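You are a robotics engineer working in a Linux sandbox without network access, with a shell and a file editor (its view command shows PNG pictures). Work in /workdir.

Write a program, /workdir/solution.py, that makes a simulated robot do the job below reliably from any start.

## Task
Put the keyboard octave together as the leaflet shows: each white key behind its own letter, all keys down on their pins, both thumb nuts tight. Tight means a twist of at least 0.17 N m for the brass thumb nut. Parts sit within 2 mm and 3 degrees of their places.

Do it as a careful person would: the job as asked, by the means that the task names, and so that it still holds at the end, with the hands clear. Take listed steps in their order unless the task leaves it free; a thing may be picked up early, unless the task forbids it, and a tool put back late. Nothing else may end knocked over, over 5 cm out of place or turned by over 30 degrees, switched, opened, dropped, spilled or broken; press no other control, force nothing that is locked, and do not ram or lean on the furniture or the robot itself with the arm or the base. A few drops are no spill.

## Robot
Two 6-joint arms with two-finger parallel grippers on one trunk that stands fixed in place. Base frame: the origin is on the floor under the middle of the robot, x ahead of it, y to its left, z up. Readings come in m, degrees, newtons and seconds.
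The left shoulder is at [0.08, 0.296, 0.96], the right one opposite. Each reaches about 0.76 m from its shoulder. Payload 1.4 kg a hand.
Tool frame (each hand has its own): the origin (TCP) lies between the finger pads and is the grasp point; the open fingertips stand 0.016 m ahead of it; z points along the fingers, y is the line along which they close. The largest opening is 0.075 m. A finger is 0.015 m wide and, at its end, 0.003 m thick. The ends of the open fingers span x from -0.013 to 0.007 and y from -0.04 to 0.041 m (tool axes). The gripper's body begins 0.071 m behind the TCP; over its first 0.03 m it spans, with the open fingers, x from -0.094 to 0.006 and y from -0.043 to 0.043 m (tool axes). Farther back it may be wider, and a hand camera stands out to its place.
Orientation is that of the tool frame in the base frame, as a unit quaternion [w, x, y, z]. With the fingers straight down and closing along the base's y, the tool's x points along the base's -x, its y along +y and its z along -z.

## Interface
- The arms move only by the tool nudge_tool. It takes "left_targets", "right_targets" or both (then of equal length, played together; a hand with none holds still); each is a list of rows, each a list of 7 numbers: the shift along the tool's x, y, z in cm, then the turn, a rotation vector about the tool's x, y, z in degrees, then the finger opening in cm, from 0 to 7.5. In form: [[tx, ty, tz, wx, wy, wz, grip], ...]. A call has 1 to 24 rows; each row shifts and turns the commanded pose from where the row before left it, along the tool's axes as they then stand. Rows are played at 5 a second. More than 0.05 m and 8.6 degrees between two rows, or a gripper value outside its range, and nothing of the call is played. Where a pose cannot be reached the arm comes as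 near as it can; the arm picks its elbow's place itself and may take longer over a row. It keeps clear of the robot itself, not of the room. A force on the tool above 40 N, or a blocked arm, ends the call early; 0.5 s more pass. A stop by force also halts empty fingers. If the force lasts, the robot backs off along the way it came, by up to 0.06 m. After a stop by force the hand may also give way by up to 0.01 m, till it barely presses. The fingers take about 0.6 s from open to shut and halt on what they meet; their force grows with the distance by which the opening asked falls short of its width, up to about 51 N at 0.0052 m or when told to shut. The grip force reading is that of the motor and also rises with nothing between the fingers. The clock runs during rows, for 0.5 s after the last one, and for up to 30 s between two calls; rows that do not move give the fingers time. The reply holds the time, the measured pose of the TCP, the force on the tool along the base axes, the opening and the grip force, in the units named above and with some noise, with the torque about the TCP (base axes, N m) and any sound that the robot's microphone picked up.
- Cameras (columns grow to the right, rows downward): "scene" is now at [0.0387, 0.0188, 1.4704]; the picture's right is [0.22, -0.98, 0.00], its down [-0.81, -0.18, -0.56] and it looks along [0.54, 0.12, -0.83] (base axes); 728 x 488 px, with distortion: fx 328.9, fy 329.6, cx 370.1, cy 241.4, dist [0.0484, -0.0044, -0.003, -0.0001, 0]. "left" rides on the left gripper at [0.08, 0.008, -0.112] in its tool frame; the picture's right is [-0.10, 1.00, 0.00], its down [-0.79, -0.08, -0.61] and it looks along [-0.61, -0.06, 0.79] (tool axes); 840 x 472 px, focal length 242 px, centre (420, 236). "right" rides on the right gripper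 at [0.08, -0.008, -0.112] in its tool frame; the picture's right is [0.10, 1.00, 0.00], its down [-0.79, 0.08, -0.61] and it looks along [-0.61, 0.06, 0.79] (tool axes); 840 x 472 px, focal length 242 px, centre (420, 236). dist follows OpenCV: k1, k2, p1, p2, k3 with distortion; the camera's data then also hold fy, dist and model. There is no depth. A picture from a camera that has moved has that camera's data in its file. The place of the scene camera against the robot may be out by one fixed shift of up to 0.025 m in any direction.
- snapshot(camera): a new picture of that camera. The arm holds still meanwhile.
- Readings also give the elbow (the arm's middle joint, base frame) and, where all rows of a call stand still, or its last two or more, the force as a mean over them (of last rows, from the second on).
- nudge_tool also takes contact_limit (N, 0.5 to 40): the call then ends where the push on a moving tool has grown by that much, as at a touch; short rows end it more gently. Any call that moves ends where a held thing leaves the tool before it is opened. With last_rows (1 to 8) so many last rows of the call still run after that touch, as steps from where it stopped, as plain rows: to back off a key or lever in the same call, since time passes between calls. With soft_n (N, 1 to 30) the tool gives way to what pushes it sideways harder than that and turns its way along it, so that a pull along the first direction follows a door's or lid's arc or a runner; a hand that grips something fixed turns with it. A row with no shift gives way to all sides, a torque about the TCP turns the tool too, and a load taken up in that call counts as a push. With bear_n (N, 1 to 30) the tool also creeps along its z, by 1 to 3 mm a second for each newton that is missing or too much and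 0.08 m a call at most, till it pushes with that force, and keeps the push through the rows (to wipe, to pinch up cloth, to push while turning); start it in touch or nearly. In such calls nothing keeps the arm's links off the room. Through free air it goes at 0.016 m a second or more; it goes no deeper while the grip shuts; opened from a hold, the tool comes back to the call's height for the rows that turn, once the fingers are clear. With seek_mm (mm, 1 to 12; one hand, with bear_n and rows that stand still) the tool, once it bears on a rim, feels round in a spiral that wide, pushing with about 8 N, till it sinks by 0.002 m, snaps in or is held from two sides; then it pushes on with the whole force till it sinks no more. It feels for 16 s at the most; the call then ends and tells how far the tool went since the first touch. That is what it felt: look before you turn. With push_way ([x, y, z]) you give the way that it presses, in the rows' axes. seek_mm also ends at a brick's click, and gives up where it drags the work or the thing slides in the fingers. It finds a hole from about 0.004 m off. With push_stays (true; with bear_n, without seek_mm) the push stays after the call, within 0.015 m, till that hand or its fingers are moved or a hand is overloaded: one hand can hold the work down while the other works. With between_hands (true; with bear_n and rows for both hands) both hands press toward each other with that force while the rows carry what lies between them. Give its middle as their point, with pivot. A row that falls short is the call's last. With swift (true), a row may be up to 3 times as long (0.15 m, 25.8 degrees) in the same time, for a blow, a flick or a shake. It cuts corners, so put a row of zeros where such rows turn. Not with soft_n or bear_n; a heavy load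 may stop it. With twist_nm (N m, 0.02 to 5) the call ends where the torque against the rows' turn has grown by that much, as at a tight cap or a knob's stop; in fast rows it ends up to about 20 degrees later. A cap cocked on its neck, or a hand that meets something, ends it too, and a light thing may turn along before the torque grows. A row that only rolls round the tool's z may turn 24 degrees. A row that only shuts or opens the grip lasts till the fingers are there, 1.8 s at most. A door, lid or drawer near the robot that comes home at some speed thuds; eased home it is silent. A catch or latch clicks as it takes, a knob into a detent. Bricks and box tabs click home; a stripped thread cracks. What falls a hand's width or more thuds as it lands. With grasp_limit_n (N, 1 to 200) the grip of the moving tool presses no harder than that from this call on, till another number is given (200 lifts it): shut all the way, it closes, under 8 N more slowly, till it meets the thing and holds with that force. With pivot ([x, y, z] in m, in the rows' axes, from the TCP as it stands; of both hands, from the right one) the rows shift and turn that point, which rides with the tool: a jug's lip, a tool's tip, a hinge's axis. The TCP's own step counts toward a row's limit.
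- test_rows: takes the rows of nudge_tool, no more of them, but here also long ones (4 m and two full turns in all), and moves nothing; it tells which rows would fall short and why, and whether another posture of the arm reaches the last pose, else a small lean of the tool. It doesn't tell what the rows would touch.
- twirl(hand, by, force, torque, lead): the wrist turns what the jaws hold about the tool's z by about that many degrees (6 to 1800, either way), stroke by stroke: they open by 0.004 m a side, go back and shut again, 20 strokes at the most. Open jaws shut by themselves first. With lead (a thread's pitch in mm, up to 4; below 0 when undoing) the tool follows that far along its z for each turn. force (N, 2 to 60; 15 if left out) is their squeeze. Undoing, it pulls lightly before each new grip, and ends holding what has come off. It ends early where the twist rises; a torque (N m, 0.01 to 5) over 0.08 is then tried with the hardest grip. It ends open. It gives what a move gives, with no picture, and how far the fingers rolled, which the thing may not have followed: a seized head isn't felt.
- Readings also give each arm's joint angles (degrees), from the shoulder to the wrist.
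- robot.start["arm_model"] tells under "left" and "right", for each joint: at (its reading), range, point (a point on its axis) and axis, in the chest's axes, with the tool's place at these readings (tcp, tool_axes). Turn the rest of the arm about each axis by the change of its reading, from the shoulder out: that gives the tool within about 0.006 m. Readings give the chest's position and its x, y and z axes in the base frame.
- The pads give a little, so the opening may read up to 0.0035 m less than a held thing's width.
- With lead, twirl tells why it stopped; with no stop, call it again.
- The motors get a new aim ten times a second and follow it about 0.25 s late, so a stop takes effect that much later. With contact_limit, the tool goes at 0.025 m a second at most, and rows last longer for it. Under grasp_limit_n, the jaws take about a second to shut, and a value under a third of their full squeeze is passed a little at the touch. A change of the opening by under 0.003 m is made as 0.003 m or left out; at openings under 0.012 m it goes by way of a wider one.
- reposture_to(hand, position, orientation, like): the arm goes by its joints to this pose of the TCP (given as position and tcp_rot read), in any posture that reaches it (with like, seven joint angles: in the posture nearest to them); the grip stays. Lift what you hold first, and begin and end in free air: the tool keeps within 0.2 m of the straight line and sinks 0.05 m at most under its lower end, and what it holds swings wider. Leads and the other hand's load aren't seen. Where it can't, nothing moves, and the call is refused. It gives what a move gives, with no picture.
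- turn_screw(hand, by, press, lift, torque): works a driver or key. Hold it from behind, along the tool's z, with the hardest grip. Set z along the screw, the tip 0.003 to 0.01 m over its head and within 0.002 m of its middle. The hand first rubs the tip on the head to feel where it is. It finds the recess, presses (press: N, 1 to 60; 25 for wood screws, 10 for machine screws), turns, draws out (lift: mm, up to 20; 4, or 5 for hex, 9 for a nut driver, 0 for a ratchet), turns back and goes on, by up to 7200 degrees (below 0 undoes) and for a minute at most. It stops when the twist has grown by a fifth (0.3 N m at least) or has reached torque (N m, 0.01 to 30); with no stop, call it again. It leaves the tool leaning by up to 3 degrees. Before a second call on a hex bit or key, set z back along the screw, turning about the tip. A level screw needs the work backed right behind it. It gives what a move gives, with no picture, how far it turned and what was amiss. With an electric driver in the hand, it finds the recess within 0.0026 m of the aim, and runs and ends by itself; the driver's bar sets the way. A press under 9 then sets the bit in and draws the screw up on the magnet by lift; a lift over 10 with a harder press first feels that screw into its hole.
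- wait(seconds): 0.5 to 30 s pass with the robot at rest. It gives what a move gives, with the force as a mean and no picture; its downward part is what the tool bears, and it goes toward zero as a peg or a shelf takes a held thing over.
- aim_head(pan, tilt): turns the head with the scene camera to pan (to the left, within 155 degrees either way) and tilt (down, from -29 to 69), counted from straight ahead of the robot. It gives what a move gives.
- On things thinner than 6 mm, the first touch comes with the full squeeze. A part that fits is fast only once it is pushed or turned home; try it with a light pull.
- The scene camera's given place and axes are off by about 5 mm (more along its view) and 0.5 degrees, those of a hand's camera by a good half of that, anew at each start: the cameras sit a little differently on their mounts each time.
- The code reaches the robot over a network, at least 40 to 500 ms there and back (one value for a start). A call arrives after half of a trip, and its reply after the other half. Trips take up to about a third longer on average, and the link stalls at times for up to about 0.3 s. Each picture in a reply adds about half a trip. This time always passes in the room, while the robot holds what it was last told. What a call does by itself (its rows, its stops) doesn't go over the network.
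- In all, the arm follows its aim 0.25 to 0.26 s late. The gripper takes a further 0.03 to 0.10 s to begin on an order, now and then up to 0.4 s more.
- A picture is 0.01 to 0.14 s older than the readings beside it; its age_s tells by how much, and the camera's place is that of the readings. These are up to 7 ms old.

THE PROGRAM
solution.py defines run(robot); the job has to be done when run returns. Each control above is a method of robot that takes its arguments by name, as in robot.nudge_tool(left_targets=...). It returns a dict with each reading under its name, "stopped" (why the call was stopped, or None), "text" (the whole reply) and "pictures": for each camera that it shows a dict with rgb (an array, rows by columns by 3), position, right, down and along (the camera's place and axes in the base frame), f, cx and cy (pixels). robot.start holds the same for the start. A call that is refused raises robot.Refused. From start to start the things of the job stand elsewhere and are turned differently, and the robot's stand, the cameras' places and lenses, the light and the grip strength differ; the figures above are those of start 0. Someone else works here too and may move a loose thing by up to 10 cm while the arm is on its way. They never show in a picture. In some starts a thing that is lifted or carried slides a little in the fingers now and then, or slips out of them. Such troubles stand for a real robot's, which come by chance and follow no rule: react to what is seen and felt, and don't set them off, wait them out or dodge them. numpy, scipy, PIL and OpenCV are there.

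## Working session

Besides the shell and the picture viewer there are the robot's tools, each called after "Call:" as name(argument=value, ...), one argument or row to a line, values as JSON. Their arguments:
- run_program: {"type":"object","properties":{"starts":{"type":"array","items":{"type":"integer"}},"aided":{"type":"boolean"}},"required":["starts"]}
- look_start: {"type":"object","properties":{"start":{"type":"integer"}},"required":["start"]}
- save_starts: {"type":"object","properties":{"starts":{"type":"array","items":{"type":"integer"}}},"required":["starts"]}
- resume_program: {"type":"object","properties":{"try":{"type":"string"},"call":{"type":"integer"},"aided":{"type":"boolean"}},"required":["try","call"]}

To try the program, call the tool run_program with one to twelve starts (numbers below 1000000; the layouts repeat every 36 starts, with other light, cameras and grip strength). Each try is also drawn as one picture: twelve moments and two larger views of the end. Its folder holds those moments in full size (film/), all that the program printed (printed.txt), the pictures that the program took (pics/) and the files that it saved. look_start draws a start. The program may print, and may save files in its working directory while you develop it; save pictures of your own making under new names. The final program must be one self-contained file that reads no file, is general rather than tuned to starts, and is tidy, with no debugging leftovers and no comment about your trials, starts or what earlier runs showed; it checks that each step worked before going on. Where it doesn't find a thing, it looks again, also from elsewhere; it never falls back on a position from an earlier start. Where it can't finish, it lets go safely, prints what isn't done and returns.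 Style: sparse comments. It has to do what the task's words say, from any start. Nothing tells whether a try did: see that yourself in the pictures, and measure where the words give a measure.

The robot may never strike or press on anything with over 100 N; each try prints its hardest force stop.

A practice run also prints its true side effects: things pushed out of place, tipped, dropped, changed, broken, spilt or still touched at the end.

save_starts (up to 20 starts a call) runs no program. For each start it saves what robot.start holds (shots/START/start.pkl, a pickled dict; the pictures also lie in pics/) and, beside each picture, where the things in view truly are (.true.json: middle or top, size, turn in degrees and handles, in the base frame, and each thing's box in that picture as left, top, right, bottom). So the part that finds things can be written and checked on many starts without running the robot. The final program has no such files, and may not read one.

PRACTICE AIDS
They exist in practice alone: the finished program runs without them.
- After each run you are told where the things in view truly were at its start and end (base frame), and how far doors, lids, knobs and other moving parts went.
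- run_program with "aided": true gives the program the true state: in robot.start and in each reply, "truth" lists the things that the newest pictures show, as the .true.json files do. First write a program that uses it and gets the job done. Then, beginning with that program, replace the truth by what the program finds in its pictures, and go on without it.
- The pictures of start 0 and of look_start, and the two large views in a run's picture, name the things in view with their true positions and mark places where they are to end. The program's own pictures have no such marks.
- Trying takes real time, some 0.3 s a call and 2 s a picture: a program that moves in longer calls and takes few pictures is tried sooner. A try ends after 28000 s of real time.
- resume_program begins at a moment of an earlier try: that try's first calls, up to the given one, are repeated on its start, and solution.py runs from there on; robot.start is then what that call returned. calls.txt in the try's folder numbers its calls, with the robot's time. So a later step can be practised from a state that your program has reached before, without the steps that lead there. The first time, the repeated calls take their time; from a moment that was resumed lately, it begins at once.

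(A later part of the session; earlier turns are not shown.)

```bash
cd /workdir; ls; wc -l src/*.py; cat src/j_job.py
```

```text
dev
pics
runs
shots
solution.py
src
start0
   174 src/a_geo.py
   126 src/b_shapes.py
   266 src/c_vis.py
    92 src/d_kin.py
   251 src/e_arm.py
   110 src/f_see.py
   248 src/g_plan.py
   232 src/h_map.py
   681 src/j_job.py
  2180 total


# ---------------------------------------------------------------- the job

TIP = np.array([6.0, 0.0, 17.0])
PARKED = np.array([-78.0, 6.0, 92.0, 70.0, 90.0, 0.0])
OUTLOOKS = [(-30, 0, 150, 0, 15, 75), (-50, 40, 130, -25, 25, 30), (-60, -40, 130, 25, 5, 75), (-20, 20, 125, -10, 35, 14),
            (-70, 0, 170, 40, 10, 50), (-50, 0, 130, -40, 10, 75)]
IN_HAND = np.r_[2.0, 0.5, 2.0, np.radians([0.5, 2.0, 0.5])]
DETOURS = [(0, 0), (0, 0), (-0.9, 0), (0.9, 0), (0, 0.8), (0, -0.8), (-1.8, 0), (1.8, 0), (-1, 1), (1, -1), (-1, -1), (1, 1)]
ON_STUDS = ("cheek", "rail", "nut")
SWEEPS = [(90, 6), (0, 6), (60, 8), (120, 8), (90, 8)]
STROKE_PACE = np.array([2.0, 2.5, 4.0, 7.0, 9.0, 16.0])
NUT_GAP, THREAD, TWIST = 40.0, 1.0, 0.32
OUTWARD = 0.7  # mm by which a stud lies farther out than it seems when only the keys beside it show


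class Mislaid(Trouble):
    """A thing is not where it was thought to be."""


class Absent(Mislaid):
    """A part that was fitted doesn't show on its seat."""


def fitting(kind):
    """The part's first hole, a point at its other end, the heights at which these meet something,
    and the height at which the fingers let go."""
    if kind == "cheek":
        return (0, 0, 0), (DOWEL_X - STUD_X, 0, 0), STUD_TOP - BOARD, 18.5, 8.0
    if kind == "rail":
        return (-STUD_Y, 0, 0), (STUD_Y, 0, 0), STUD_TOP - CHEEK_TOP, STUD_TOP - CHEEK_TOP, 3.0
    if kind == "nut":
        return (0, 0, 0), (0, 0, 0), STUD_TOP - RAIL_TOP, 0.0, 0.0
    return (0, 0, 0), (-75 if kind == "black" else -120, 0, 0), PIN_TOP - FELT, 16.0, 6.8 if kind == "F" else 0.5


class Hand(Arm):
    """An arm at work on the bench."""

    def __init__(self, robot, name, bench):
        super().__init__(robot, name)
        self.bench, self.parked, self.frame_fix = bench, False, EYE
        self.target = self.held = self.grasp = self.origin = None

    def points(self):
        out = hand_points(self, max(self.opening, self.grip))
        return out if self.held is None else np.vstack([out, apply(self.held.local, hull_points(self.held.kind))])

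    def travel(self, goal):
        """Goes to a pose or to joint readings, raised by the shoulder as far as it takes to clear everything."""
        end = goal if goal.ndim == 1 else self.joints(goal, 1.0)
        if end is None:
            raise Trouble(f"the {self.name} arm can't reach its goal")
        relief, points, lift = self.bench.relief(), self.points(), np.zeros(6)
        way = np.linspace(self.q, end, 30)
        while lift[1] > -24 and relief.room(np.array([self.model(q + lift) for q in way]), points, 2).min() < 10:
            lift[1] -= 1.5
        self.parked = False
        self.swing(*([way[0] + lift, end + lift, end] if lift.any() else [end]))
        self.check_hold()

    def park(self):
        if not self.parked:
            self.swing(self.q - [0, np.clip((980 - self.pose[2, 3]) / 8, 0, 22), 0, 0, 0, 0], PARKED)
            self.parked = True

    def widest(self, goal, openings):
        """The first of these openings at which the hand has room at a pose."""
        relief = self.bench.relief(self.target)
        return next((o for o in openings if relief.room(goal[None], hand_points(self, o + 3))[0] > 0), openings[-1])

    def calibrate(self):
        """Learns the errors of the arm and its camera from pictures of the fingers and the bare frame."""
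        frame, shots, sights, agreeing = self.bench.frame, [], [], 0
        centre = frame.world[:3, 3]
        bearing = np.degrees(np.arctan2(*(centre - self.chain.points[0])[1::-1]))
        for x, y, z, yaw, tilt, opening in OUTLOOKS:
            goals = (shift(*centre) @ turn(z=0.6 * bearing) @ shift(x - back, y, z) @ grip_axes(yaw, tilt) for back in range(0, 300, 20))
            end = next((q for q in map(self.joints, goals) if q is not None), None)
            if end is not None:
                self.grip, self.parked = opening, False
                self.swing(end)
                shots.append((*self.look((20, 4)), self.q, self.opening))
        if len(shots) < 4:
            raise Trouble("the frame is out of reach")
        fit_mount(self, [(shot[0], shot[4]) for shot in shots])
        for view, tool, hand, q, _ in shots:
            tool.local = tool.prior = self.model(q)
            find_hand(view, tool, frame, [hand], (17, 3.2) if len(sights) < 2 else (5, 1.2))
            fit([(view, [frame], [hand])], (2, 1.5, 1.5))
            if frame.score > 0.7:
                sights.append((q, tool))
                agreeing = fit_arm(self, sights)
        self.park()
        if agreeing < 4:
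            raise Mislaid(f"the {self.name} camera doesn't make out the frame")

    def locate(self, part, reach):
        """Looks at a part on the table and ties the arm's model to it."""
        view, tool, hand = self.look()
        tool.sigma, expected, others, found = None, part.middle, self.bench.things(part), []
        screens = [hand] + [other for other in others if other is self.bench.frame]
        for size in (reach, 1.9 * reach):
            spans = [(size, 1.25 * size / reach)] * 2 + [(0, 0)] * 3 + [(0.6 * size * (part.kind != "nut"), 1.2 * size / reach)]
            for flip in [EYE] + [reversal(part.kind)] * (part.kind == "black" and reach > 5):
                seen = Part(part.kind, part.local @ flip)
                seen.sigma = np.r_[8, 8, 0.3 * reach + 1, np.radians([0.4, 0.4, 8])]
                find(view, seen, [], screens, spans)
                found.append((seen.score - 0.05 * (size > reach), flip is EYE, seen))
            _, straight, seen = max(found, key=lambda item: item[0])
            if seen.score > 0.8:
                break
        if seen.score < 0.6 or seen.seen < 12:
            self.bench.doubts.append(expected)
            raise Mislaid(f"the {describe(part.kind)} is not where it was")
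        error = expected - seen.middle
        self.fix, part.local = shift(*error) @ self.fix, shift(*error) @ seen.local
        if part.kind in LETTERS and view.shows(apply(seen.world, [(DOT_X, 0, 17)]), [hand])[0]:
            misses = hue_misses(view, seen, LETTERS)
            if misses[LETTERS.index(part.kind)] > misses.min() + 10:
                raise Mislaid(f"the {describe(part.kind)} has another key's dot")
        return straight

    def pick(self, part, grasp):
        """Takes a part from the table. It is False if the part turns out to lie the other way round."""
        goal, self.fix, self.target = part.world @ grasp.pose, EYE, part
        self.grip = self.widest(shift(z=35) @ goal, [60, 45, grasp.width + 12])
        self.travel(shift(z=40) @ goal)
        if not self.locate(part, 15):
            return False
        self.grip = self.widest(part.world @ grasp.pose, grasp.width + np.array([20, 15, 10]))
        self.move(shift(z=max(16, 32 - grasp.tip)) @ part.world @ grasp.pose, pace=15)
        self.locate(part, 4)
        goal = part.world @ grasp.pose
        self.move(shift(z=12) @ goal, goal, pace=8)
        self.settle(goal, TIP, (2, 1.5, 0.9, 1.5, 1.5, 1.5), tries=6)
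        self.squeeze(0)
        x, _, z = (inv(self.pose @ inv(grasp.pose)) @ part.world)[:3, 3]
        self.bench.loose.remove(part)
        self.held, self.grasp = Part(part.kind, inv(grasp.pose) @ shift(x, 0, z)), grasp
        self.origin = part.world, self.fix
        self.check_hold()
        self.rise(30)
        self.held.merit = 1.0
        self.find_held(*self.look())
        return True

    def grips(self):
        return abs(self.opening + 1 - self.grasp.width) < 3

    def check_hold(self):
        if self.held is not None and not self.grips():
            kind, self.held = self.held.kind, None
            raise Mislaid(f"the {describe(kind)} is not between the fingers")

    def find_held(self, view, tool, hand, least=0.45):
        """Finds how the part lies in the fingers, and searches if it has slid."""
        self.check_hold()
        held, sigma, found, screens = self.held, tool.sigma, [], [hand, self.bench.frame]
        held.parent, held.sigma, tool.sigma = tool, IN_HAND, None
        x, _, z, _, pitch, _ = twist(self.grasp.pose @ held.local)
        start = inv(self.grasp.pose) @ untwist(np.array([x, 0, z, 0, pitch, 0]))
        for reach, handicap in ((0, 0), (6, 0.035), (22, 0.08)):
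            held.local = held.prior = start
            if reach:
                find(view, held, [], screens, [(reach, 1.25), (0, 0), (0.6 * reach, 1.5), (0, 0), (reach, 2), (0, 0)])
            else:
                fit([(view, [held], screens)], (3, 2, 1.5))
            found.append((held.score - handicap, held.local, held.prior))
            if reach and max(found, key=lambda item: item[0])[0] > 0.85 * held.merit:
                break
        held.score, held.local, held.prior = max(found, key=lambda item: item[0])
        held.merit, tool.sigma = max(held.score, 0.9 * held.merit), sigma
        if held.score < least:
            raise Trouble(f"the {describe(held.kind)} can't be made out in the fingers")

    def let_go(self):
        self.held = None
        self.relax()
        self.squeeze(self.grasp.width + 5)
        self.rise(36, 10)

    def set_down(self, place):
        kind = self.held.kind
        self.travel(shift(z=35) @ place @ inv(self.held.local))
        self.find_held(*self.look(), least=0.0)
        local = self.held.local
        self.move(shift(z=12) @ place @ inv(local), pace=10)
        self.settle(shift(z=12) @ place @ inv(local), apply(local, middle_of(kind)), (2, 2, 3, 1, 1, 1), tries=5)
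        self.move(shift(z=-4) @ place @ inv(local), pace=5, learn=False)
        lying = self.pose @ local
        self.bench.loose.append(Part(kind, shift(*lying[:2, 3], TABLE) @ turn(z=heading(lying))))
        self.let_go()

    def withdraw(self):
        """Lays what is held where it came from, and takes the open fingers clear."""
        if self.held is not None and self.grips():
            self.rise(np.clip(TABLE + 85 - (self.pose @ self.held.local)[2, 3], 1, 70), 8)
            place, self.fix = self.origin
            self.set_down(place)
        elif not self.parked:
            self.held = None
            self.squeeze(max(self.grip, self.opening + 6))
            self.rise(40)

    def drag(self, part, first, last):
        """Draws a part nearer with the shut fingers on its top."""
        self.grip, self.fix, self.target = 50, EYE, part
        spot = apply(inv(part.world) @ first, TIP)
        self.travel(shift(z=30) @ first)
        self.locate(part, 15)
        first = shift(*apply(part.world, spot) - apply(first, TIP)) @ first
        self.squeeze(0)
        self.move(shift(z=6) @ first, pace=10)
        self.settle(shift(z=6) @ first, TIP, (2, 2, 2, 3, 3, 3), tries=5)
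        self.move(shift(z=-8) @ first, pace=6, learn=False)
        self.follow([self.joints(shift(z=-8) @ between(first, last, s), 0.0) for s in paces(first, last, 10, True)], learn=False)
        self.rise(35)

    def sight(self, wide=False, screens=()):
        """Looks at the frame and what is held, and ties the arm's model to the frame."""
        view, tool, hand = self.look((4.0, 0.8) if wide else (2.0, 0.4))
        frame, guess, found = self.bench.frame, tool.local, []
        screens = [hand, *screens] + ([] if self.held is None else [Node(self.held.local, self.held.shape, tool, margin=1.0)])
        for reach in (0, 7.5, 15)[wide:]:
            seen = Node(frame.world, frame.shape, sigma=np.r_[3, 3, 3, np.radians([0.5, 0.5, 1])])
            tool.local, tool.sigma, sigma = guess, None, tool.sigma
            if reach:
                find(view, seen, [], screens, [(reach, 1.25), (reach, 1.25), (4, 2), (0, 0), (0, 0), (reach / 6, 1.2)])
            tool.local = tool.prior = frame.world @ inv(seen.world) @ guess
            tool.sigma, bodies = sigma, self.bench.bodies()
            fit([(view, bodies, screens)], (4, 2.5, 1.5, 1.5))
            found.append((np.average([b.score for b in bodies], weights=[b.seen + 0.01 for b in bodies]), tool.local))
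            if found[-1][0] > (0.78 if reach else 0.87):
                break
        frame.score, tool.local = max(found, key=lambda item: item[0])
        if frame.score < 0.6:
            raise Mislaid("the frame is not where it was")
        self.frame_fix = self.fix = tool.local @ inv(self.pose) @ self.fix
        if self.held is not None:
            self.find_held(view, tool, hand)
        return view, hand

    def align(self, place, point, scale, glide=False, rounds=5):
        """Brings a point of the held part to where it is when the part has this pose."""
        for _ in range(rounds):
            goal, at = place @ inv(self.held.local), apply(self.held.local, point)
            if np.abs(self.miss(goal, at, scale, glide)[0]).max() < 1.3:
                return
            if np.abs(self.miss(goal, at, (3, 3, 4, 2.5, 2.5, 2.5))[0]).max() > 1:
                self.move(goal, pace=6, learn=False)
            self.settle(goal, at, scale, glide, 2 * rounds)
            self.sight()

    def spot(self, point, seat):
        """How far a point of the held part is from its place."""
        return apply(inv(seat) @ self.pose @ self.held.local, point) - point

    def work_down(self, place, hole, end=None):
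        """Lowers the held part to a pose, and sweeps it about under a light push while one of its holes catches."""
        swings = []
        for angle, size in SWEEPS:
            goal = place @ inv(self.held.local)
            self.move(goal, *[swing @ goal for swing in swings], pace=2.5, learn=False)
            self.sight()
            if self.spot(hole, place)[2] > 2.8:
                swing = shift(*turn(z=angle)[:3, 0] * size)
            elif end is not None and self.spot(end, place)[2] > 2.8:
                swing = shift(*place[:3, 0] * (angle % 90 - 15) / 15) @ about(apply(place, hole), turn(z=size / 3))
            else:
                return True
            swings = [swing, inv(swing), EYE]
        return False

    def thread(self, seat):
        """Gets the held part's first hole over its pin."""
        kind = self.held.kind
        hole, _, meets, _, _ = fitting(kind)
        lean, depth = about(hole, turn(y=-3.0 * (kind == "rail"))), 8.5 if kind == "nut" else 5.0
        self.fix = self.frame_fix
        self.travel(seat @ shift(z=meets + 14) @ lean @ inv(self.held.local))
        self.sight(wide=True)
        for x, y in DETOURS:
            arc, touch = self.arc(apply(self.held.local, hole)), seat @ shift(x, y, meets) @ lean
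            self.align(shift(*arc * 3 / arc[2]) @ touch, hole, (0.5, 0.42, 1.2, 1.2, 1.2, 0.7), True)
            self.dip(apply(self.held.local, hole), seat[2, 3] + meets - 3)
            if kind in ON_STUDS:
                self.work_down(shift(z=-depth) @ touch, hole)
< truncated lines 308-382 >
...om.default_rng().uniform(25, 40)) @ seat @ self.grasp.pose)
        for attempt in range(4):
            self.squeeze(60)
            heights = apply(self.inspect(kind, seat, wide), [hole, end])[:, 2]
            if heights.max() < (2.0 if kind in ON_STUDS else 1.5) + 0.5 * attempt:
                return
            spot = np.add(hole, np.subtract(end, hole) * (0.3 if heights[0] > heights[1] else 0.6))
            self.press(apply(seat, (*spot[:2], np.vstack(SHAPES[kind].corners)[:, 2].max())))
        raise Trouble(f"the {describe(kind)} stays up")

    def span(self, seat, grasp, relief):
        """The widest range of turns about a stud that the hand can make with this grasp, from its counterclockwise end."""
        turns = np.arange(110, -111, -5)
        tools = np.array([seat @ turn(z=a) @ grasp.pose for a in turns])
        free = np.minimum(self.slack(tools), self.slack(shift(z=30) @ tools)) > 6
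        free &= relief.room(shift(z=8) @ tools, hand_points(self, NUT_GAP)) > 0
        runs = np.split(turns, np.nonzero(np.diff(free))[0] + 1)[int(not free[0])::2]
        return max(runs, key=len, default=turns[:1])

    def stroke(self, place, first, last, haste, **options):
        """Turns the hand about the upright axis of a place, as fast as the joints keep to it."""
        turns = np.linspace(first, last, int(abs(last - first) / 4) + 2)
        path = np.array(self.reachable([place @ turn(z=a) @ self.grasp.pose for a in turns]))
        rows = np.r_[0, np.cumsum(np.abs(np.diff(path, axis=0) / STROKE_PACE).max(1)) / haste]
        count = int(rows[-1]) + 2
        marks = np.r_[0.4, np.arange(1.0, count), count - np.array([0.45, 0.12, 0])] / count * rows[-1]
        self.follow(np.array([np.interp(marks, rows, q) for q in path.T]).T, False, swift=True, **options)

    def twist_at(self, place):
        """The clockwise twist about the upright axis of a place, with the friction of the joints."""
        return self.moment[2] + np.cross((self.pose - place)[:3, 3] / 1000, self.force)[2]

    def wrench(self, place, last, idle):
        """Turns the held nut on in small steps, and tells how much twist it has taken beyond the idle one."""
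        now, felt = heading(inv(place) @ self.pose @ inv(self.grasp.pose)), [0.0, 0.0]
        for angle in np.arange(now - 2.5, max(last, now - 45), -2.5):
            q, onward = self.reachable([place @ turn(z=a) @ self.grasp.pose for a in (angle, angle - 1)])
            self.play([self.lead(q, np.sign(onward - q))] * 4)
            felt = sorted(felt + [(self.twist_at(place) - idle) * self.grips()])
            if felt[-2] > TWIST:
                break
        self.relax()
        return felt[-2]

    def tighten(self, seat, grasp, first, last):
        """Turns a nut down stroke by stroke, till it lies on the rail and takes the twist."""
        self.grasp, self.grip, self.fix, idle = grasp, NUT_GAP, self.frame_fix, [0.1]
        self.travel(seat @ shift(z=28) @ turn(z=first) @ grasp.pose)
        height = self.inspect("nut", seat, True)[2, 3]
        self.move(seat @ shift(z=height + 2) @ turn(z=first) @ grasp.pose, pace=10)
        astray = False
        for count in range(int(9 * 360 / (first - last))):
            if count % 4 == 0 or astray:
                height = self.inspect("nut", seat)[2, 3]
            place = seat @ shift(z=max(height - 0.5, 0))
            self.settle(place @ turn(z=first) @ grasp.pose, TIP, (1.8, 1.8, 1.5, 2, 2, 6), tries=3)
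            self.squeeze(0)
            if not self.grips():
                raise Mislaid("the thumb nut is not between the fingers")
            try:
                self.stroke(place, first, last, 1.0 if height > 1.2 else 0.75, twist_nm=0.25)
                idle.append(self.twist_at(place))
            except Stopped:
                if self.wrench(place, last, np.median(idle)) > 0.75 * TWIST:
                    break
            reached = inv(place) @ self.pose @ inv(grasp.pose)
            astray = np.linalg.norm(reached[:2, 3]) > 2.5
            height = max(height - (first - last) / 360 * THREAD, 0)
            self.squeeze(NUT_GAP)
            self.stroke(seat @ shift(z=height + 1), heading(reached), first, 1.4)
        else:
            raise Trouble("the thumb nut doesn't get tight")
        self.squeeze(NUT_GAP)
        height = self.inspect("nut", seat)[2, 3]
        self.rise(36)
        if height > 2:
            raise Trouble("the thumb nut jams before it is down")

    def pull_frame(self, goal):
        """Slides the bare frame to a pose, holding it by two of its front pins."""
        frame, self.fix = self.bench.frame, self.frame_fix
        grasp = self.grasp = pinch(self, [frame.world, goal])[1]
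        self.grip = 62
        self.travel(shift(z=45) @ frame.world @ grasp.pose)
        self.sight(wide=True)
        self.move(shift(z=14) @ frame.world @ grasp.pose, pace=10)
        self.sight()
        self.move(frame.world @ grasp.pose, pace=6)
        self.settle(frame.world @ grasp.pose, TIP, (1.5, 1.5, 0.8, 2, 2, 1.5))
        self.squeeze(0)
        if self.grips():
            self.haul(goal @ inv(frame.world) @ self.pose)
        self.squeeze(62)
        self.rise(45)


def pinch(arm, places):
    """The cost and the grasp with which an arm holds the frame best at all these places."""
    grasps = [Grasp(-48.5, FELT + 1.8, tilt, 50.6) for tilt in range(8, 50, 4)]
    return min(((strain(arm, np.array(places) @ g.pose, g.width).max() + g.cost, g) for g in grasps), key=lambda item: item[0])


def describe(kind):
    return {"black": "black key", "cheek": "cheek block", "rail": "stop rail", "nut": "thumb nut"}.get(kind, f"key {kind}")


class Job:
    def __init__(self, robot):
        self.robot, self.bench, self.done, self.absences = robot, Bench(), 0, 0
        self.last, self.failed = None, []
        self.hands = [Hand(robot, name, self.bench) for name in ("left", "right")]

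    def only(self, hand):
        for other in self.hands:
            if other is not hand:
                other.park()
        return hand

    def scene(self):
        picture = self.robot.snapshot(camera="scene")["pictures"]["scene"]
        return View(picture, Node(self.bench.head_fix @ camera_pose(picture)))

    def survey(self):
        """Finds the frame and the parts anew."""
        bench, (pan, tilt) = self.bench, self.robot.start["head pan, tilt"]
        self.only(None)
        bench.memory, bench.loose, before = bench.loose, [], bench.frame and bench.frame.world
        for aside in (0, 15, -15):
            if aside:
                self.robot.aim_head(pan=pan + aside, tilt=tilt)
            chart = Chart(self.scene())
            if not bench.find_frame(chart):
                continue
            first = bench.table is None
            if first:
                bench.level(chart.view, [bench.frame])
                bench.find_table(chart)
            bench.find_parts(chart)
            if first:
                bench.level(chart.view, bench.things(bench.leaflet))
                bench.find_table(chart)
                bench.find_ground(chart)
            if not bench.missing():
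                break
        if aside:
            self.robot.aim_head(pan=pan, tilt=tilt)
        if bench.table is None:
            raise Trouble("the frame is not to be seen")
        if before is not None and np.linalg.norm((bench.frame.world - before)[:3, 3]) > 4:
            for hand in self.hands:
                hand.frame_fix = EYE

    def scan(self, kind):
        """Looks the table over with the hand cameras till a part of this kind shows."""
        for hand, bearing in [(hand, side * angle) for angle in (-25, 0, 20) for hand, side in zip(self.hands, (1, -1))]:
            self.only(hand).fix, hand.grip = EYE, 75
            hand.travel(shift(*hand.chain.points[0][:2], TABLE) @ turn(z=bearing) @ shift(430, 0, 200) @ grip_axes(0, 25))
            view, _, screen = hand.look()
            self.bench.find_parts(Chart(view, [screen]))
            if any(part.kind == kind for part in self.bench.loose):
                return True
        return False

    def calibrate(self, hand):
        before = self.bench.frame.world
        self.only(hand).calibrate()
        if not self.bench.find_frame(Chart(self.scene())) or np.linalg.norm((self.bench.frame.world - before)[:3, 3]) > 4:
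            raise Mislaid("the frame has been moved")
        return True

    def planner(self, kind, relief, ground, parking=False):
        for hand in self.hands:
            hand.fix = EYE
        holds = [(hand, grasp) for hand in self.hands for grasp in grasps_of(kind)]
        for hand, grasp in holds:
            grasp.cost += 1.5 * sum(hand is other and np.allclose(grasp.pose, pose) for other, pose in self.failed)
        return Planner(holds, kind, relief, ground, parking)

    def carry(self, part, leg, seat):
        """Does one leg of a part's way, to a resting place or to its seat."""
        _, hand, grasp, part.local, place = leg
        self.failed.append((hand, grasp.pose))
        if self.only(hand).pick(part, grasp):
            if place is None:
                self.fit(hand, seat)
            else:
                hand.set_down(place)
        self.failed.pop()

    def fit(self, hand, seat):
        options = seat @ alike(hand.held.kind)
        seat = options[strain(hand, options @ hand.grasp.pose, hand.grasp.width).argmin()]
        hand.insert(seat)
        self.bench.count(self.done + 1)
        self.last = hand, inv(self.bench.frame.world) @ seat
        hand.let_go()

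    def fit_next(self):
        bench = self.bench
        _, kind, seat = bench.todo[0]
        seat, legs = bench.frame.world @ seat, []
        parts = sorted((part for part in bench.loose if part.kind == kind), key=lambda part: part.middle[0])
        if not parts:
            if self.scan(kind):
                return
            raise Mislaid(f"no {describe(kind)} is to be seen")
        planners = [self.planner(kind, bench.relief(part), bench.ground) for part in parts]
        for part, planner in zip(parts, planners):
            leg = planner.carry(part.world, seat)
            legs += [(part, leg)] if leg else []
            if leg and leg[0] < 4:
                break
        if legs:
            return self.carry(*min(legs, key=lambda item: item[1][0]), seat)
        for part, planner in zip(parts, planners):
            way = planner.drag(part.world)
            if way:
                self.only(way[0]).drag(part, *way[1:])
                return self.survey()
        raise Trouble(f"the {describe(kind)} is out of reach")

    def finish(self):
        """Sees the part fitted last home."""
        (kind, seat), (hand, turned), frame = self.bench.fitted[-1], self.last, self.bench.frame.world
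        if kind != "nut":
            return self.only(hand).confirm(kind, frame @ turned)
        relief = self.bench.relief()
        options = [(arm.span(frame @ seat, grasp, relief), arm, grasp) for arm in self.hands for grasp in grasps_of(kind) if grasp.final]
        turns, hand, grasp = max(options, key=lambda option: len(option[0]) - 8 * option[2].cost)
        if len(turns) < 8:
            raise Trouble("the thumb nut is out of reach")
        self.only(hand).tighten(frame @ seat, grasp, turns[0], turns[-1])
        self.survey()

    def advance(self):
        """Takes the next step with the part whose turn it is. It is True once that part is home."""
        if len(self.bench.fitted) == self.done:
            return self.fit_next()
        try:
            self.finish()
        except Absent:
            self.absences += 1
            if self.absences % 2 == 0:
                self.bench.count(self.done)
            raise
        self.done, self.absences, self.failed = self.done + 1, 0, []
        return True

    def fetch_frame(self):
        """Clears a lane and draws the frame within easy reach of both arms."""
        bench, options = self.bench, []
        here = bench.frame.world
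        for x in np.r_[np.arange(450.0, here[0, 3] - 15, 6.0), here[0, 3]]:
            goal = Part("frame", shift(x - here[0, 3]) @ here)
            lane = widen(Relief.patch(np.vstack([apply(t, goal.shape.corners[0]) for t in (here, goal.world)])), 6)
            blockers = [p for p in bench.loose if x < here[0, 3] and Relief.sample(lane, p.world[None], hull_points(p.kind))[0].any()]
            if x == here[0, 3] or bench.table[footprint(goal)].all():
                options.append((((x - 440) / 25) ** 2 + 2 * len(blockers), goal, lane, blockers))
        for _, goal, lane, blockers in sorted(options, key=lambda option: option[0]):
            for part in sorted(blockers, key=lambda item: item.kind != "rail")[:1]:
                seat = next(seat for _, kind, seat in bench.todo if kind == part.kind)
                planner = self.planner(part.kind, bench.relief(part, [goal]), bench.ground & ~widen(lane, 6), True)
                leg = planner.carry(part.world, goal.world @ seat, bench.relief(part))
                if leg:
                    return self.carry(part, leg, None)
            if not blockers:
                if goal.world[0, 3] == here[0, 3]:
                    return True
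                self.only(min(self.hands, key=lambda hand: pinch(hand, [here, goal.world])[0])).pull_frame(goal.world)
                self.survey()
                return bench.frame.world[0, 3] < goal.world[0, 3] + 12

    def persist(self, step, *arguments):
        """Repeats a step till it is done, and looks round again after each trouble."""
        troubles, upset = 0, False
        for _ in range(30):
            try:
                if upset:
                    for hand in self.hands:
                        hand.withdraw()
                    self.survey()
                upset = False
                if step(*arguments):
                    return
            except Trouble as trouble:
                troubles, upset = troubles + 1, True
                if troubles > 8:
                    raise
                print(f"Looking again: {trouble}.")
        raise Trouble("a step doesn't come to an end")

    def prepare(self):
        self.survey()
        for hand in self.hands:
            self.persist(self.calibrate, hand)
        self.persist(self.fetch_frame)

    def assemble(self):
        while self.done < len(seats()):
            self.persist(self.advance)
        self.only(None)

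    def give_up(self):
        for hand in self.hands:
            for action in (hand.withdraw, hand.withdraw, hand.park):
                with suppress(Trouble):
                    action()


def run(robot):
    job = Job(robot)
    try:
        job.prepare()
        job.assemble()
        print("The keyboard octave is together, and both thumb nuts are tight.")
    except Trouble as trouble:
        job.give_up()
        print(f"Stopped because {trouble}. Not done: {', '.join(name for name, _, _ in seats()[job.done:])}.")
```

```bash
cd /workdir; cat src/e_arm.py; cat dev/main.py
```

```text
MOUNTS = {"left": (79.79, 7.67, -110.8, -28.44, -31.38, 91.77), "right": (80.11, -7.82, -110.6, -30.57, -27.71, 81.12)}
FRICTION = np.array([0.4, 1.5, 1.0, 1.1, 0.85, 0.75])  # degrees by which a moving joint trails its aim
SHAKE = np.array([0.13, 0.05, 0.05, 0.05, 0.05, 0.05])  # degrees by which a small step may be out
BULGES = np.array([(80, 0, -112, 1), (-35, 45, -85, 1), (-35, -45, -85, 1), (0, 0, 0, 1), (-45, 0, -160, 1)])
TRUNK = 193.0
CHOICES = [np.nonzero([n >> i & 1 for i in range(6)])[0] for n in range(1, 64)]


class Stopped(Trouble):
    """The robot ended a move early."""


def between(a, b, share):
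    return a @ untwist(twist(inv(a) @ b) * share)


def paces(a, b, pace, ease):
    """Shares of the way between two poses, one for each row."""
    step = inv(a) @ b
    count = int(max(np.linalg.norm(step[:3, 3]), 4.5 * angle_of(step)) / pace) + 1
    return np.r_[np.arange(1.0, count), count - np.array([0.45, 0.12, 0.0] if ease else [0.0])] / count


class Arm:
    """One arm with the model of its errors. Its poses are true ones, in the world that the cameras see."""

    def __init__(self, robot, name):
        start = robot.start
        self.robot, self.name = robot, name
        chest = pose(np.array(start["chest position"]) * 1000, np.array(start["chest axes"]).T)
        self.chain = Chain(start["arm_model"][name], chest)
        self.mount = untwist(np.r_[MOUNTS[name][:3], np.radians(MOUNTS[name][3:])])
        self.offsets, self.base, self.fix = np.zeros(6), EYE, EYE
        self.read(start)
        self.aim, self.grip, self.load = self.q.copy(), 75.0, np.zeros(6)
        self.lags = np.c_[np.zeros(6), FRICTION, np.zeros(6)]
        self.doubt = np.array([np.diag([0.5, 0.3, 0.3 * (0 < i < 4)]) ** 2 for i in range(6)])
        self.stick = np.full((6, 2), 0.25)

    def read(self, reply):
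        name = self.name
        q = np.array(reply[name + "_joint angles"])[JOINTS]
        read = read_pose(reply[name + "_position"], reply[name + "_tcp_rot"])
        tool, points, _ = self.chain.links(q)
        weights = np.r_[np.full(3, 1 / 0.05), np.full(3, 1 / np.radians(0.05))]
        miss = np.r_[read[:3, 3] - tool[:3, 3], rotvec(read[:3, :3] @ tool[:3, :3].T)] * weights
        jac = self.chain.rates(q) * weights[:, None]
        self.q = q + np.linalg.solve(jac.T @ jac + np.eye(6) / 0.035 ** 2, jac.T @ miss)
        self.opening, self.reply = reply[name + "_opening"] * 1000, reply
        self.force, self.moment = np.array(reply[name + "_force"]), np.array(reply[name + "_moment"])

    def model(self, q):
        return self.fix @ self.base @ self.chain.forward(q + self.offsets)

    @property
    def pose(self):
        return self.model(self.q)

    def joints(self, goal, slack=4.0):
        """The joint readings at which the tool has this pose, or None if it is out of easy reach."""
        q = self.chain.solve(inv(self.fix @ self.base) @ goal)
        if q is None:
            return None
        return q - self.offsets if self.chain.slack(q - self.offsets) > slack else None

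    def slack(self, goals):
        """Degrees to spare at each of these poses. There are none where the hand would meet the trunk."""
        goals = inv(self.fix @ self.base) @ goals
        clear = (goals[:, 0] @ BULGES.T).min(1) > TRUNK
        return np.where(clear, self.chain.slack(self.chain.guess(goals) - self.offsets), -1.0)

    def rates(self, point):
        back = self.fix @ self.base
        rates = self.chain.rates(self.q + self.offsets, apply(inv(back), point))
        return np.vstack([back[:3, :3] @ rates[:3], back[:3, :3] @ rates[3:]])

    def features(self, q, way):
        reach = np.linalg.norm((self.chain.forward(q)[:3, 3] - self.chain.points[0])[:2])
        return np.c_[np.ones(6), way * np.ones(6), np.full(6, (reach - 400) / 100)]

    def lead(self, q, way=0.0):
        """The aim that brings the joints to q against gravity and friction, coming this way."""
        return q + self.load + (self.lags * self.features(q, way)).sum(1)

    def call(self, control, **arguments):
        """The reply of a control, or None if it is refused."""
        try:
            self.read(getattr(self.robot, control)(**arguments))
        except self.robot.Refused:
            return None
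        return self.reply

    def rows(self, start, end, size):
        step = twist(inv(self.chain.forward(start)) @ self.chain.forward(end))
        count = int(max(np.linalg.norm(step[:3]) / 49, np.degrees(np.linalg.norm(step[3:])) / 8.5) / size) + 1
        if count == 1:
            return [[*step[:3] / 10, *np.degrees(step[3:]), self.grip / 10]]
        stops = np.linspace(start, end, count + 1)
        return [row for a, b in zip(stops, stops[1:]) for row in self.rows(a, b, size)]

    def play(self, aims, **options):
        size = 3 if options.get("swift") else 1
        rows = np.array([row for a, b in zip([self.aim, *aims], aims) for row in self.rows(a, b, size)])
        for part in np.array_split(rows, (len(rows) + 23) // 24):
            reply = self.call("nudge_tool", **{self.name + "_targets": part.tolist()}, **options)
            if not reply or reply["stopped"] or "out of reach" in reply["text"]:
                self.resume()
                raise Stopped(f"the {self.name} arm stopped ({reply and reply['stopped'] or 'out of reach'})")
        self.aim = aims[-1]

    def resume(self):
        """Makes the aim known again after the robot has changed it."""
        self.load = np.zeros(6)
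        self.aim = self.lead(self.q)
        t = self.chain.forward(self.aim)
        if not self.call("reposture_to", hand=self.name, position=(t[:3, 3] / 1000).tolist(),
                         orientation=np.roll(Rotation.from_matrix(t[:3, :3]).as_quat(), 1).tolist(),
                         like=self.reply[self.name + "_joint angles"]):
            self.aim = self.q

    def squeeze(self, opening):
        self.grip = float(np.clip(opening, 0, 75))
        self.play([self.aim] * 3)

    def follow(self, path, learn=True, **options):
        """Leads the joints through these readings, and learns how far they trail."""
        way, last, aims = np.zeros(6), self.q, []
        for q in path:
            way, last = np.clip(way + (q - last) / 0.3, -1, 1), q
            aims.append(self.lead(q, way))
        self.play(aims + aims[-1:] + [self.lead(last)], **options)
        for i, x in enumerate(self.features(last, way)):
            if learn and abs(way[i]) == 1:
                gain = self.doubt[i] @ x / (x @ self.doubt[i] @ x + 0.3 ** 2)
                self.lags[i] += gain * np.clip(last[i] - self.q[i], -1.5, 1.5)
                self.doubt[i] += np.diag([0.06, 0.02, 0.0]) ** 2 - np.outer(gain, x @ self.doubt[i])

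    def reachable(self, poses):
        path = [self.joints(goal, 1.0) for goal in poses]
        if any(q is None for q in path):
            raise Trouble(f"the {self.name} arm can't reach along its way")
        return path

    def path(self, goals, pace):
        return self.reachable([between(here, goal, share) for here, goal in zip([self.pose, *goals], goals)
                               for share in paces(here, goal, pace, goal is goals[-1])])

    def move(self, *goals, pace=30.0, **options):
        """Goes through these poses along straight lines."""
        self.follow(self.path(goals, pace), **options)

    def swing(self, *stops, pace=34.0):
        """Goes through these joint readings, easing into each."""
        path = [self.q]
        for q in stops:
            first = path[-1]
            path += [first + (q - first) * share for share in paces(self.model(first), self.model(q), pace, True)]
        self.follow(path[1:])

    def rise(self, height, pace=12.0):
        """Goes straight up, or by the shoulder where that is out of reach."""
        goal = shift(z=height) @ self.pose
        if self.joints(goal, 1.5) is None or self.chain.slack(self.q) < 1.5:
            self.swing(self.q + np.eye(6)[1] * height / self.arc(np.zeros(3))[2], pace=pace)
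        else:
            self.move(goal, pace=pace)

    def haul(self, goal, pace=8.0):
        """Goes to a pose against a load, and then lets the joints go slack."""
        path = self.path([goal], pace)
        for q in path + path[-1:]:
            self.follow([q], learn=False)
            self.load = np.clip(self.load + 0.6 * (q - self.q), -9, 9)
        self.relax()

    def relax(self):
        self.load = np.zeros(6)
        self.play([self.lead(self.q)] * 2)

    def arc(self, point):
        """How a point of the tool moves for each degree of the shoulder."""
        return self.rates(apply(self.pose, point))[:3, 1]

    def dip(self, point, floor):
        """Brings a point of the tool to a height with the shoulder alone, so that it keeps to a known arc."""
        q = self.q.copy()
        for _ in range(3):
            q[1] += (floor - apply(self.pose, point)[2]) / self.arc(point)[2]
            self.follow(np.linspace(self.q, q, 5)[1:], learn=False)
            if apply(self.pose, point)[2] < floor + 1.0:
                return True
        return False

    def lower(self, goal, point, spare=1.0, push=9.0):
        """Goes down to a pose, and aims deeper by up to push while a point of the tool stays above it."""
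        extra = 0.0
        while True:
            self.move(shift(z=-extra) @ goal, pace=5.0, learn=False)
            short = (apply(self.pose, point) - apply(goal, point))[2]
            if short < spare or extra >= push:
                return short < spare
            extra = min(extra + max(short, 2.0), push)

    def step(self, change):
        """Moves joints by small angles, with a short pulse of their aims that breaks the friction."""
        way, before = np.sign(change), self.q
        side = (np.arange(6), (way > 0).astype(int))
        pulse = self.lead(before, way) + way * (self.stick[side] + np.minimum(np.abs(change) / 0.55, 1.0 + np.abs(change)))
        self.play([self.lead(before)] * int(np.abs(self.lead(before) - self.aim).max() > 0.3) + [pulse, self.lead(before + change)])
        moved = (self.q - before) * way
        short = np.where(moved < 0.03, np.minimum(np.abs(change), 0.2) + 0.1, np.abs(change) - moved)
        self.stick[side] = np.clip(self.stick[side] + np.abs(way) * np.clip(short, -0.35, 0.35), -0.6, 1.3)

    def miss(self, goal, point, scale, glide=False):
        """How far a point of the tool is from its goal in units of scale, and what the joints do about it.

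        With glide, the level part is what will be left after a dip."""
        here, weights = self.pose, np.diag(1 / np.r_[scale[:3], np.radians(scale[3:])])
        miss = np.r_[apply(goal, point) - apply(here, point), rotvec(goal[:3, :3] @ here[:3, :3].T)]
        rates = self.rates(apply(here, point))
        if glide:
            weights[:2, 2] = -np.diag(weights)[:2] * rates[:2, 1] / rates[2, 1]
        return weights @ miss, weights @ rates

    def correct(self, miss, jac):
        """One step against a miss, with those joints that promise the least error."""
        noise, options = (jac ** 2).sum(0), []
        for chosen in CHOICES:
            part, change = jac[:, chosen], np.zeros(6)
            change[chosen] = np.linalg.solve(part.T @ part + np.diag(noise[chosen]) * 0.02, part.T @ miss)
            cost = ((miss - jac @ change) ** 2).sum() + noise[chosen] @ (SHAKE[chosen] ** 2 + (0.15 * change[chosen]) ** 2)
            options.append((cost, change))
        change = min(options, key=lambda option: option[0])[1]
        self.step(change * min(1.0, 1.5 / np.abs(change).max()))

    def settle(self, goal, point, scale, glide=False, tries=12):
        """Steps till a point of the tool is within scale (mm and degrees, world axes) of its goal."""
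        for _ in range(tries):
            miss, jac = self.miss(goal, point, scale, glide)
            if np.abs(miss).max() < 1:
                break
            self.correct(miss, jac)
        self.stick = 0.25 + 0.8 * (self.stick - 0.25)

    def look(self, sigma=(2.0, 0.4)):
        """A picture of the hand camera, the node of the tool and the node of the hand that hides things."""
        tool = Node(self.pose, sigma=spread(*sigma))
        picture = self.robot.snapshot(camera=self.name)["pictures"][self.name]
        return View(picture, Node(self.mount, parent=tool)), tool, Node(EYE, hand_shape(self.opening), tool, margin=1.5)
import sys,glob,types,pickle,time,os,traceback
os.environ['OMP_NUM_THREADS']='1'
sys.path.insert(0,'/workdir/dev')
S=types.ModuleType('sol'); sys.modules['sol']=S
for _f in sorted(glob.glob('/workdir/src/*.py')): exec(compile(open(_f).read(),_f,'exec'),S.__dict__)
import numpy as np, cv2
from lib0 import Log
np.set_printoptions(suppress=True,linewidth=220,precision=2)
_src=open('/workdir/dev/dv.py').read(); exec(_src[_src.index('def tw('):_src.index('def sheet(')],S.__dict__); tw=S.tw
class G: n=0; t=0; depth=0; out=None; last=None; seat=None; t0=time.time(); pics=True; job=None; fr=None
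def say(*a):
    if G.out is None: G.out=open('trace.txt','a')
    print('%4d %4.0f'%(G.n,G.t),' '*G.depth,*a,file=G.out,flush=True)
class L2(Log):
    def put(s,name,kw,r):
        Log.put(s,name,kw,r); G.n+=name!='start'; G.t=r.get('t',G.t)
        if r.get('stopped'): say('STOPPED',r['stopped'])
        for line in r.get('text','').splitlines():
            if any(w in line.lower() for w in ('sound','heard','out of reach')): say('TEXT',line[:200])
_fit=S.fit
def fit(scenes,*a):
    G.last=scenes[0]
    if len(scenes[0][1])>1 or getattr(scenes[0][1][0],'shape',None) is S.SHAPES['frame']: G.fr=scenes[0]
    return _fit(scenes,*a)
S.fit=fit
def overlay(tag):
    if G.pics and G.last:
        sc=G.last
        if tag.startswith('sight') and G.fr is not sc and G.fr[0] is sc[0]: sc=(sc[0],list(G.fr[1])+list(sc[1])[:len(sc[1])==1 and hasattr(sc[1][0],'kind')],sc[2][:1])
        e=S.Edges(*sc); e.search(1.5)
        if len(e.uv)>3: cv2.imwrite('d%04d_%s.jpg'%(G.n,tag),S.draw(e,2,flip=G.last[0].size[0]>800),[1,88])
def wrapm(cls,name,before=None,after=None,pic=False):
    f=getattr(cls,name)
    def g(self,*a,**k):
        if before: say(name,before(self,*a,**k))
        G.depth+=1; n=G.n
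        try: r=f(self,*a,**k)
        except Exception as e:
            G.depth-=1; say(name,'RAISED',repr(e))
            if pic: overlay(name+'X')
            raise
        G.depth-=1
        if after:
            x=after(self,r,*a,**k)
            if x is not None: say(name+'=',x)
        if pic: overlay(name)
        return r
    setattr(cls,name,g)
def rel(h): return '' if h.held is None or G.seat is None else '%s'%tw(S.inv(G.seat)@h.pose@h.held.local)
def P(p): return '%s(%d,%d,%d)%.2f'%(p.kind,*p.middle[:2],S.heading(p.world),p.merit)
def setseat(h,seat): G.seat=seat; return h.held.kind
def setfix(h,*a): G.fix=h.fix; return ''
H,J=S.Hand,S.Job
wrapm(J,'survey',None,lambda j,r:'frame %s %.2f '%(tw(j.bench.frame.world)[[0,1,5]],j.bench.frame.score)+' '.join(map(P,j.bench.loose))+' missing %s'%j.bench.missing())
wrapm(J,'carry',lambda j,part,leg,seat:'%s %s cost %.1f tilt %d at %s -> %s'%(P(part),leg[1].name,leg[0],leg[2].tilt,S.apply(leg[2].pose,S.TIP).round(),None if leg[4] is None else tw(leg[4])[[0,1,5]].round()),lambda j,r,*a:'%s real %.0f'%(r,time.time()-G.t0))
wrapm(H,'calibrate',None,lambda h,r:'%s off %s base %s'%(h.name,h.offsets,tw(h.base)))
wrapm(H,'locate',None,lambda h,r,part,reach:'%.2f/%d fix %s yaw %.1f'%(G.last[1][0].score,G.last[1][0].seen,h.fix[:3,3],S.heading(part.world)),True)
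wrapm(H,'pick',None,lambda h,r,*a:r and 'open %.1f score %.2f in hand %s'%(h.opening,h.held.score,tw(h.grasp.pose@h.held.local)),True)
wrapm(H,'thread',setseat)
wrapm(H,'seat',lambda h,*s:'')
wrapm(H,'sight',None,lambda h,r,*a,**k:'%s fr %.2f'%(rel(h),h.bench.frame.score)+('' if h.held is None else ' held %.2f %s'%(h.held.score,tw(h.grasp.pose@h.held.local)[[0,2,4]])),True)
for m in("dip","lower"): wrapm(S.Arm,m,None,lambda h,r,*a,**k:'%s %s'%(r,rel(h)) if h.held is not None else None)
wrapm(H,'inspect',None,lambda h,r,*a:'%s %.2f'%(tw(r),G.last[1][0].score),True)
for m in('press','drag','pull_frame','set_down'): wrapm(H,m,lambda h,*a:h.name)
wrapm(S.Arm,'haul',lambda h,g:'open %.1f'%h.opening,lambda h,r,g:tw(S.inv(g)@h.pose))
def save(job):
    r=job.robot
    for o in [job]+job.hands: o.robot=None
    keep=[h.reply for h in job.hands]
    for h in job.hands: h.reply={k:v for k,v in h.reply.items() if k!='pictures'}
    pickle.dump((job,G.n),open('ck%04d.pkl'%G.n,'wb'))
    for o in [job]+job.hands: o.robot=r
    say('checkpoint',G.n,len(job.bench.todo))
def restore(robot,path):
    job,G.n=pickle.load(open(path,'rb')); r=L2(robot)
    for o in [job]+job.hands: o.robot=r
    return job
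_p=J.persist
def persist(self,*a): _p(self,*a); save(self)
J.persist=persist
def guarded(f):
    try: f()
    except Exception as e: say(traceback.format_exc()); print('ENDED',repr(e))
def reshape(job):
    b=job.bench; b.frame.shape=S.frame_shape()
    for k,s in b.fitted: b.frame.shape.join(S.SHAPES[k],s)
    for p in b.loose: p.shape=S.SHAPES[p.kind]
    return job
_c=S.Arm.call
def call(self,*a,**k):
    if G.n>G.limit: raise SystemError('call limit')
    return _c(self,*a,**k)
S.Arm.call=call; G.limit=1e9
def record(name):
    f=getattr(H,name)
    def g(self,*a,**k):
        try: return f(self,*a,**k)
        finally:
            b=self.bench
            pickle.dump(dict(n=G.n,what=name,tool=self.pose,mount=self.mount,open=self.opening,frame=b.frame.world,fitted=list(b.fitted),loose=[(q.kind,q.world) for q in b.loose],
                held=None if self.held is None else (self.held.kind,self.held.local),grasp=self.grasp and self.grasp.pose,width=self.grasp and self.grasp.width,hand=self.name,seat=G.seat,score=(b.frame.score,self.held and self.held.score)),open('views.pkl','ab'))
    setattr(H,name,g)
for _n in('sight','locate','pick'): record(_n)
def views(run,base=0):
    from lib0 import load
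    d=rundir(run); L=load(d); f=open(d+'/views.pkl','rb'); out=[]
    while 1:
        try: o=pickle.load(f)
        except EOFError: return out
        ps=list(L[o['n']-base][2]['pictures'].values()) if o['n']-base<len(L) else []
        if ps and ps[0]['file']: o['p']=ps[0]; out.append(o)
def scene_of(o):
    tool=S.Node(o['tool']); v=S.View(dict(o['p'],rgb=cv2.imread(o['p']['file'])[:,:,::-1].copy()),S.Node(o['mount'],parent=tool))
    fr=S.Part('frame',o['frame']); fr.shape=S.frame_shape()
    for k,s in o['fitted']: fr.shape.join(S.SHAPES[k],s)
    return v,tool,S.Node(S.EYE,S.hand_shape(o['open']),tool,margin=1.5),fr
wrapm(H,'work_down',lambda h,p,*a:'%.1f'%(S.inv(G.seat)@p)[2,3],lambda h,r,*a:r)
wrapm(H,'tighten',lambda h,seat,g,a,b:'%s tilt %d %d..%d'%(h.name,g.tilt,a,b),lambda h,r,*a:'real %.0f'%(time.time()-G.t0))
wrapm(H,'wrench',None,lambda h,r,place,last,idle:'%.2f idle %.2f at %.0f'%(r,idle,S.heading(S.inv(place)@h.pose@S.inv(h.grasp.pose))))
wrapm(H,'stroke',None,lambda h,r,place,a,b,*x,**k:'%s tq %.2f open %.1f'%(tw(S.inv(place@S.turn(z=b))@h.pose@S.inv(h.grasp.pose)),h.twist_at(place),h.opening))
wrapm(J,'scan',lambda j,k:k,lambda j,r,k:' '.join(map(P,j.bench.loose)))
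wrapm(H,'withdraw',None,None)
def main(robot):
    job=S.Job(L2(robot)); G.job=job
    try: job.prepare(); job.assemble(); print('DONE real %.0f'%(time.time()-G.t0))
    except S.Trouble as e: say(traceback.format_exc()); print('GAVE UP at',job.done,e); job.give_up()
    except Exception as e: say(traceback.format_exc()); print('CRASH at',job.done,repr(e))
def rundir(run):
    a=str(run).split('.'); return glob.glob('/workdir/runs/%03d_start%s'%(int(a[0]),a[1] if a[1:] else '*'))[0]
```

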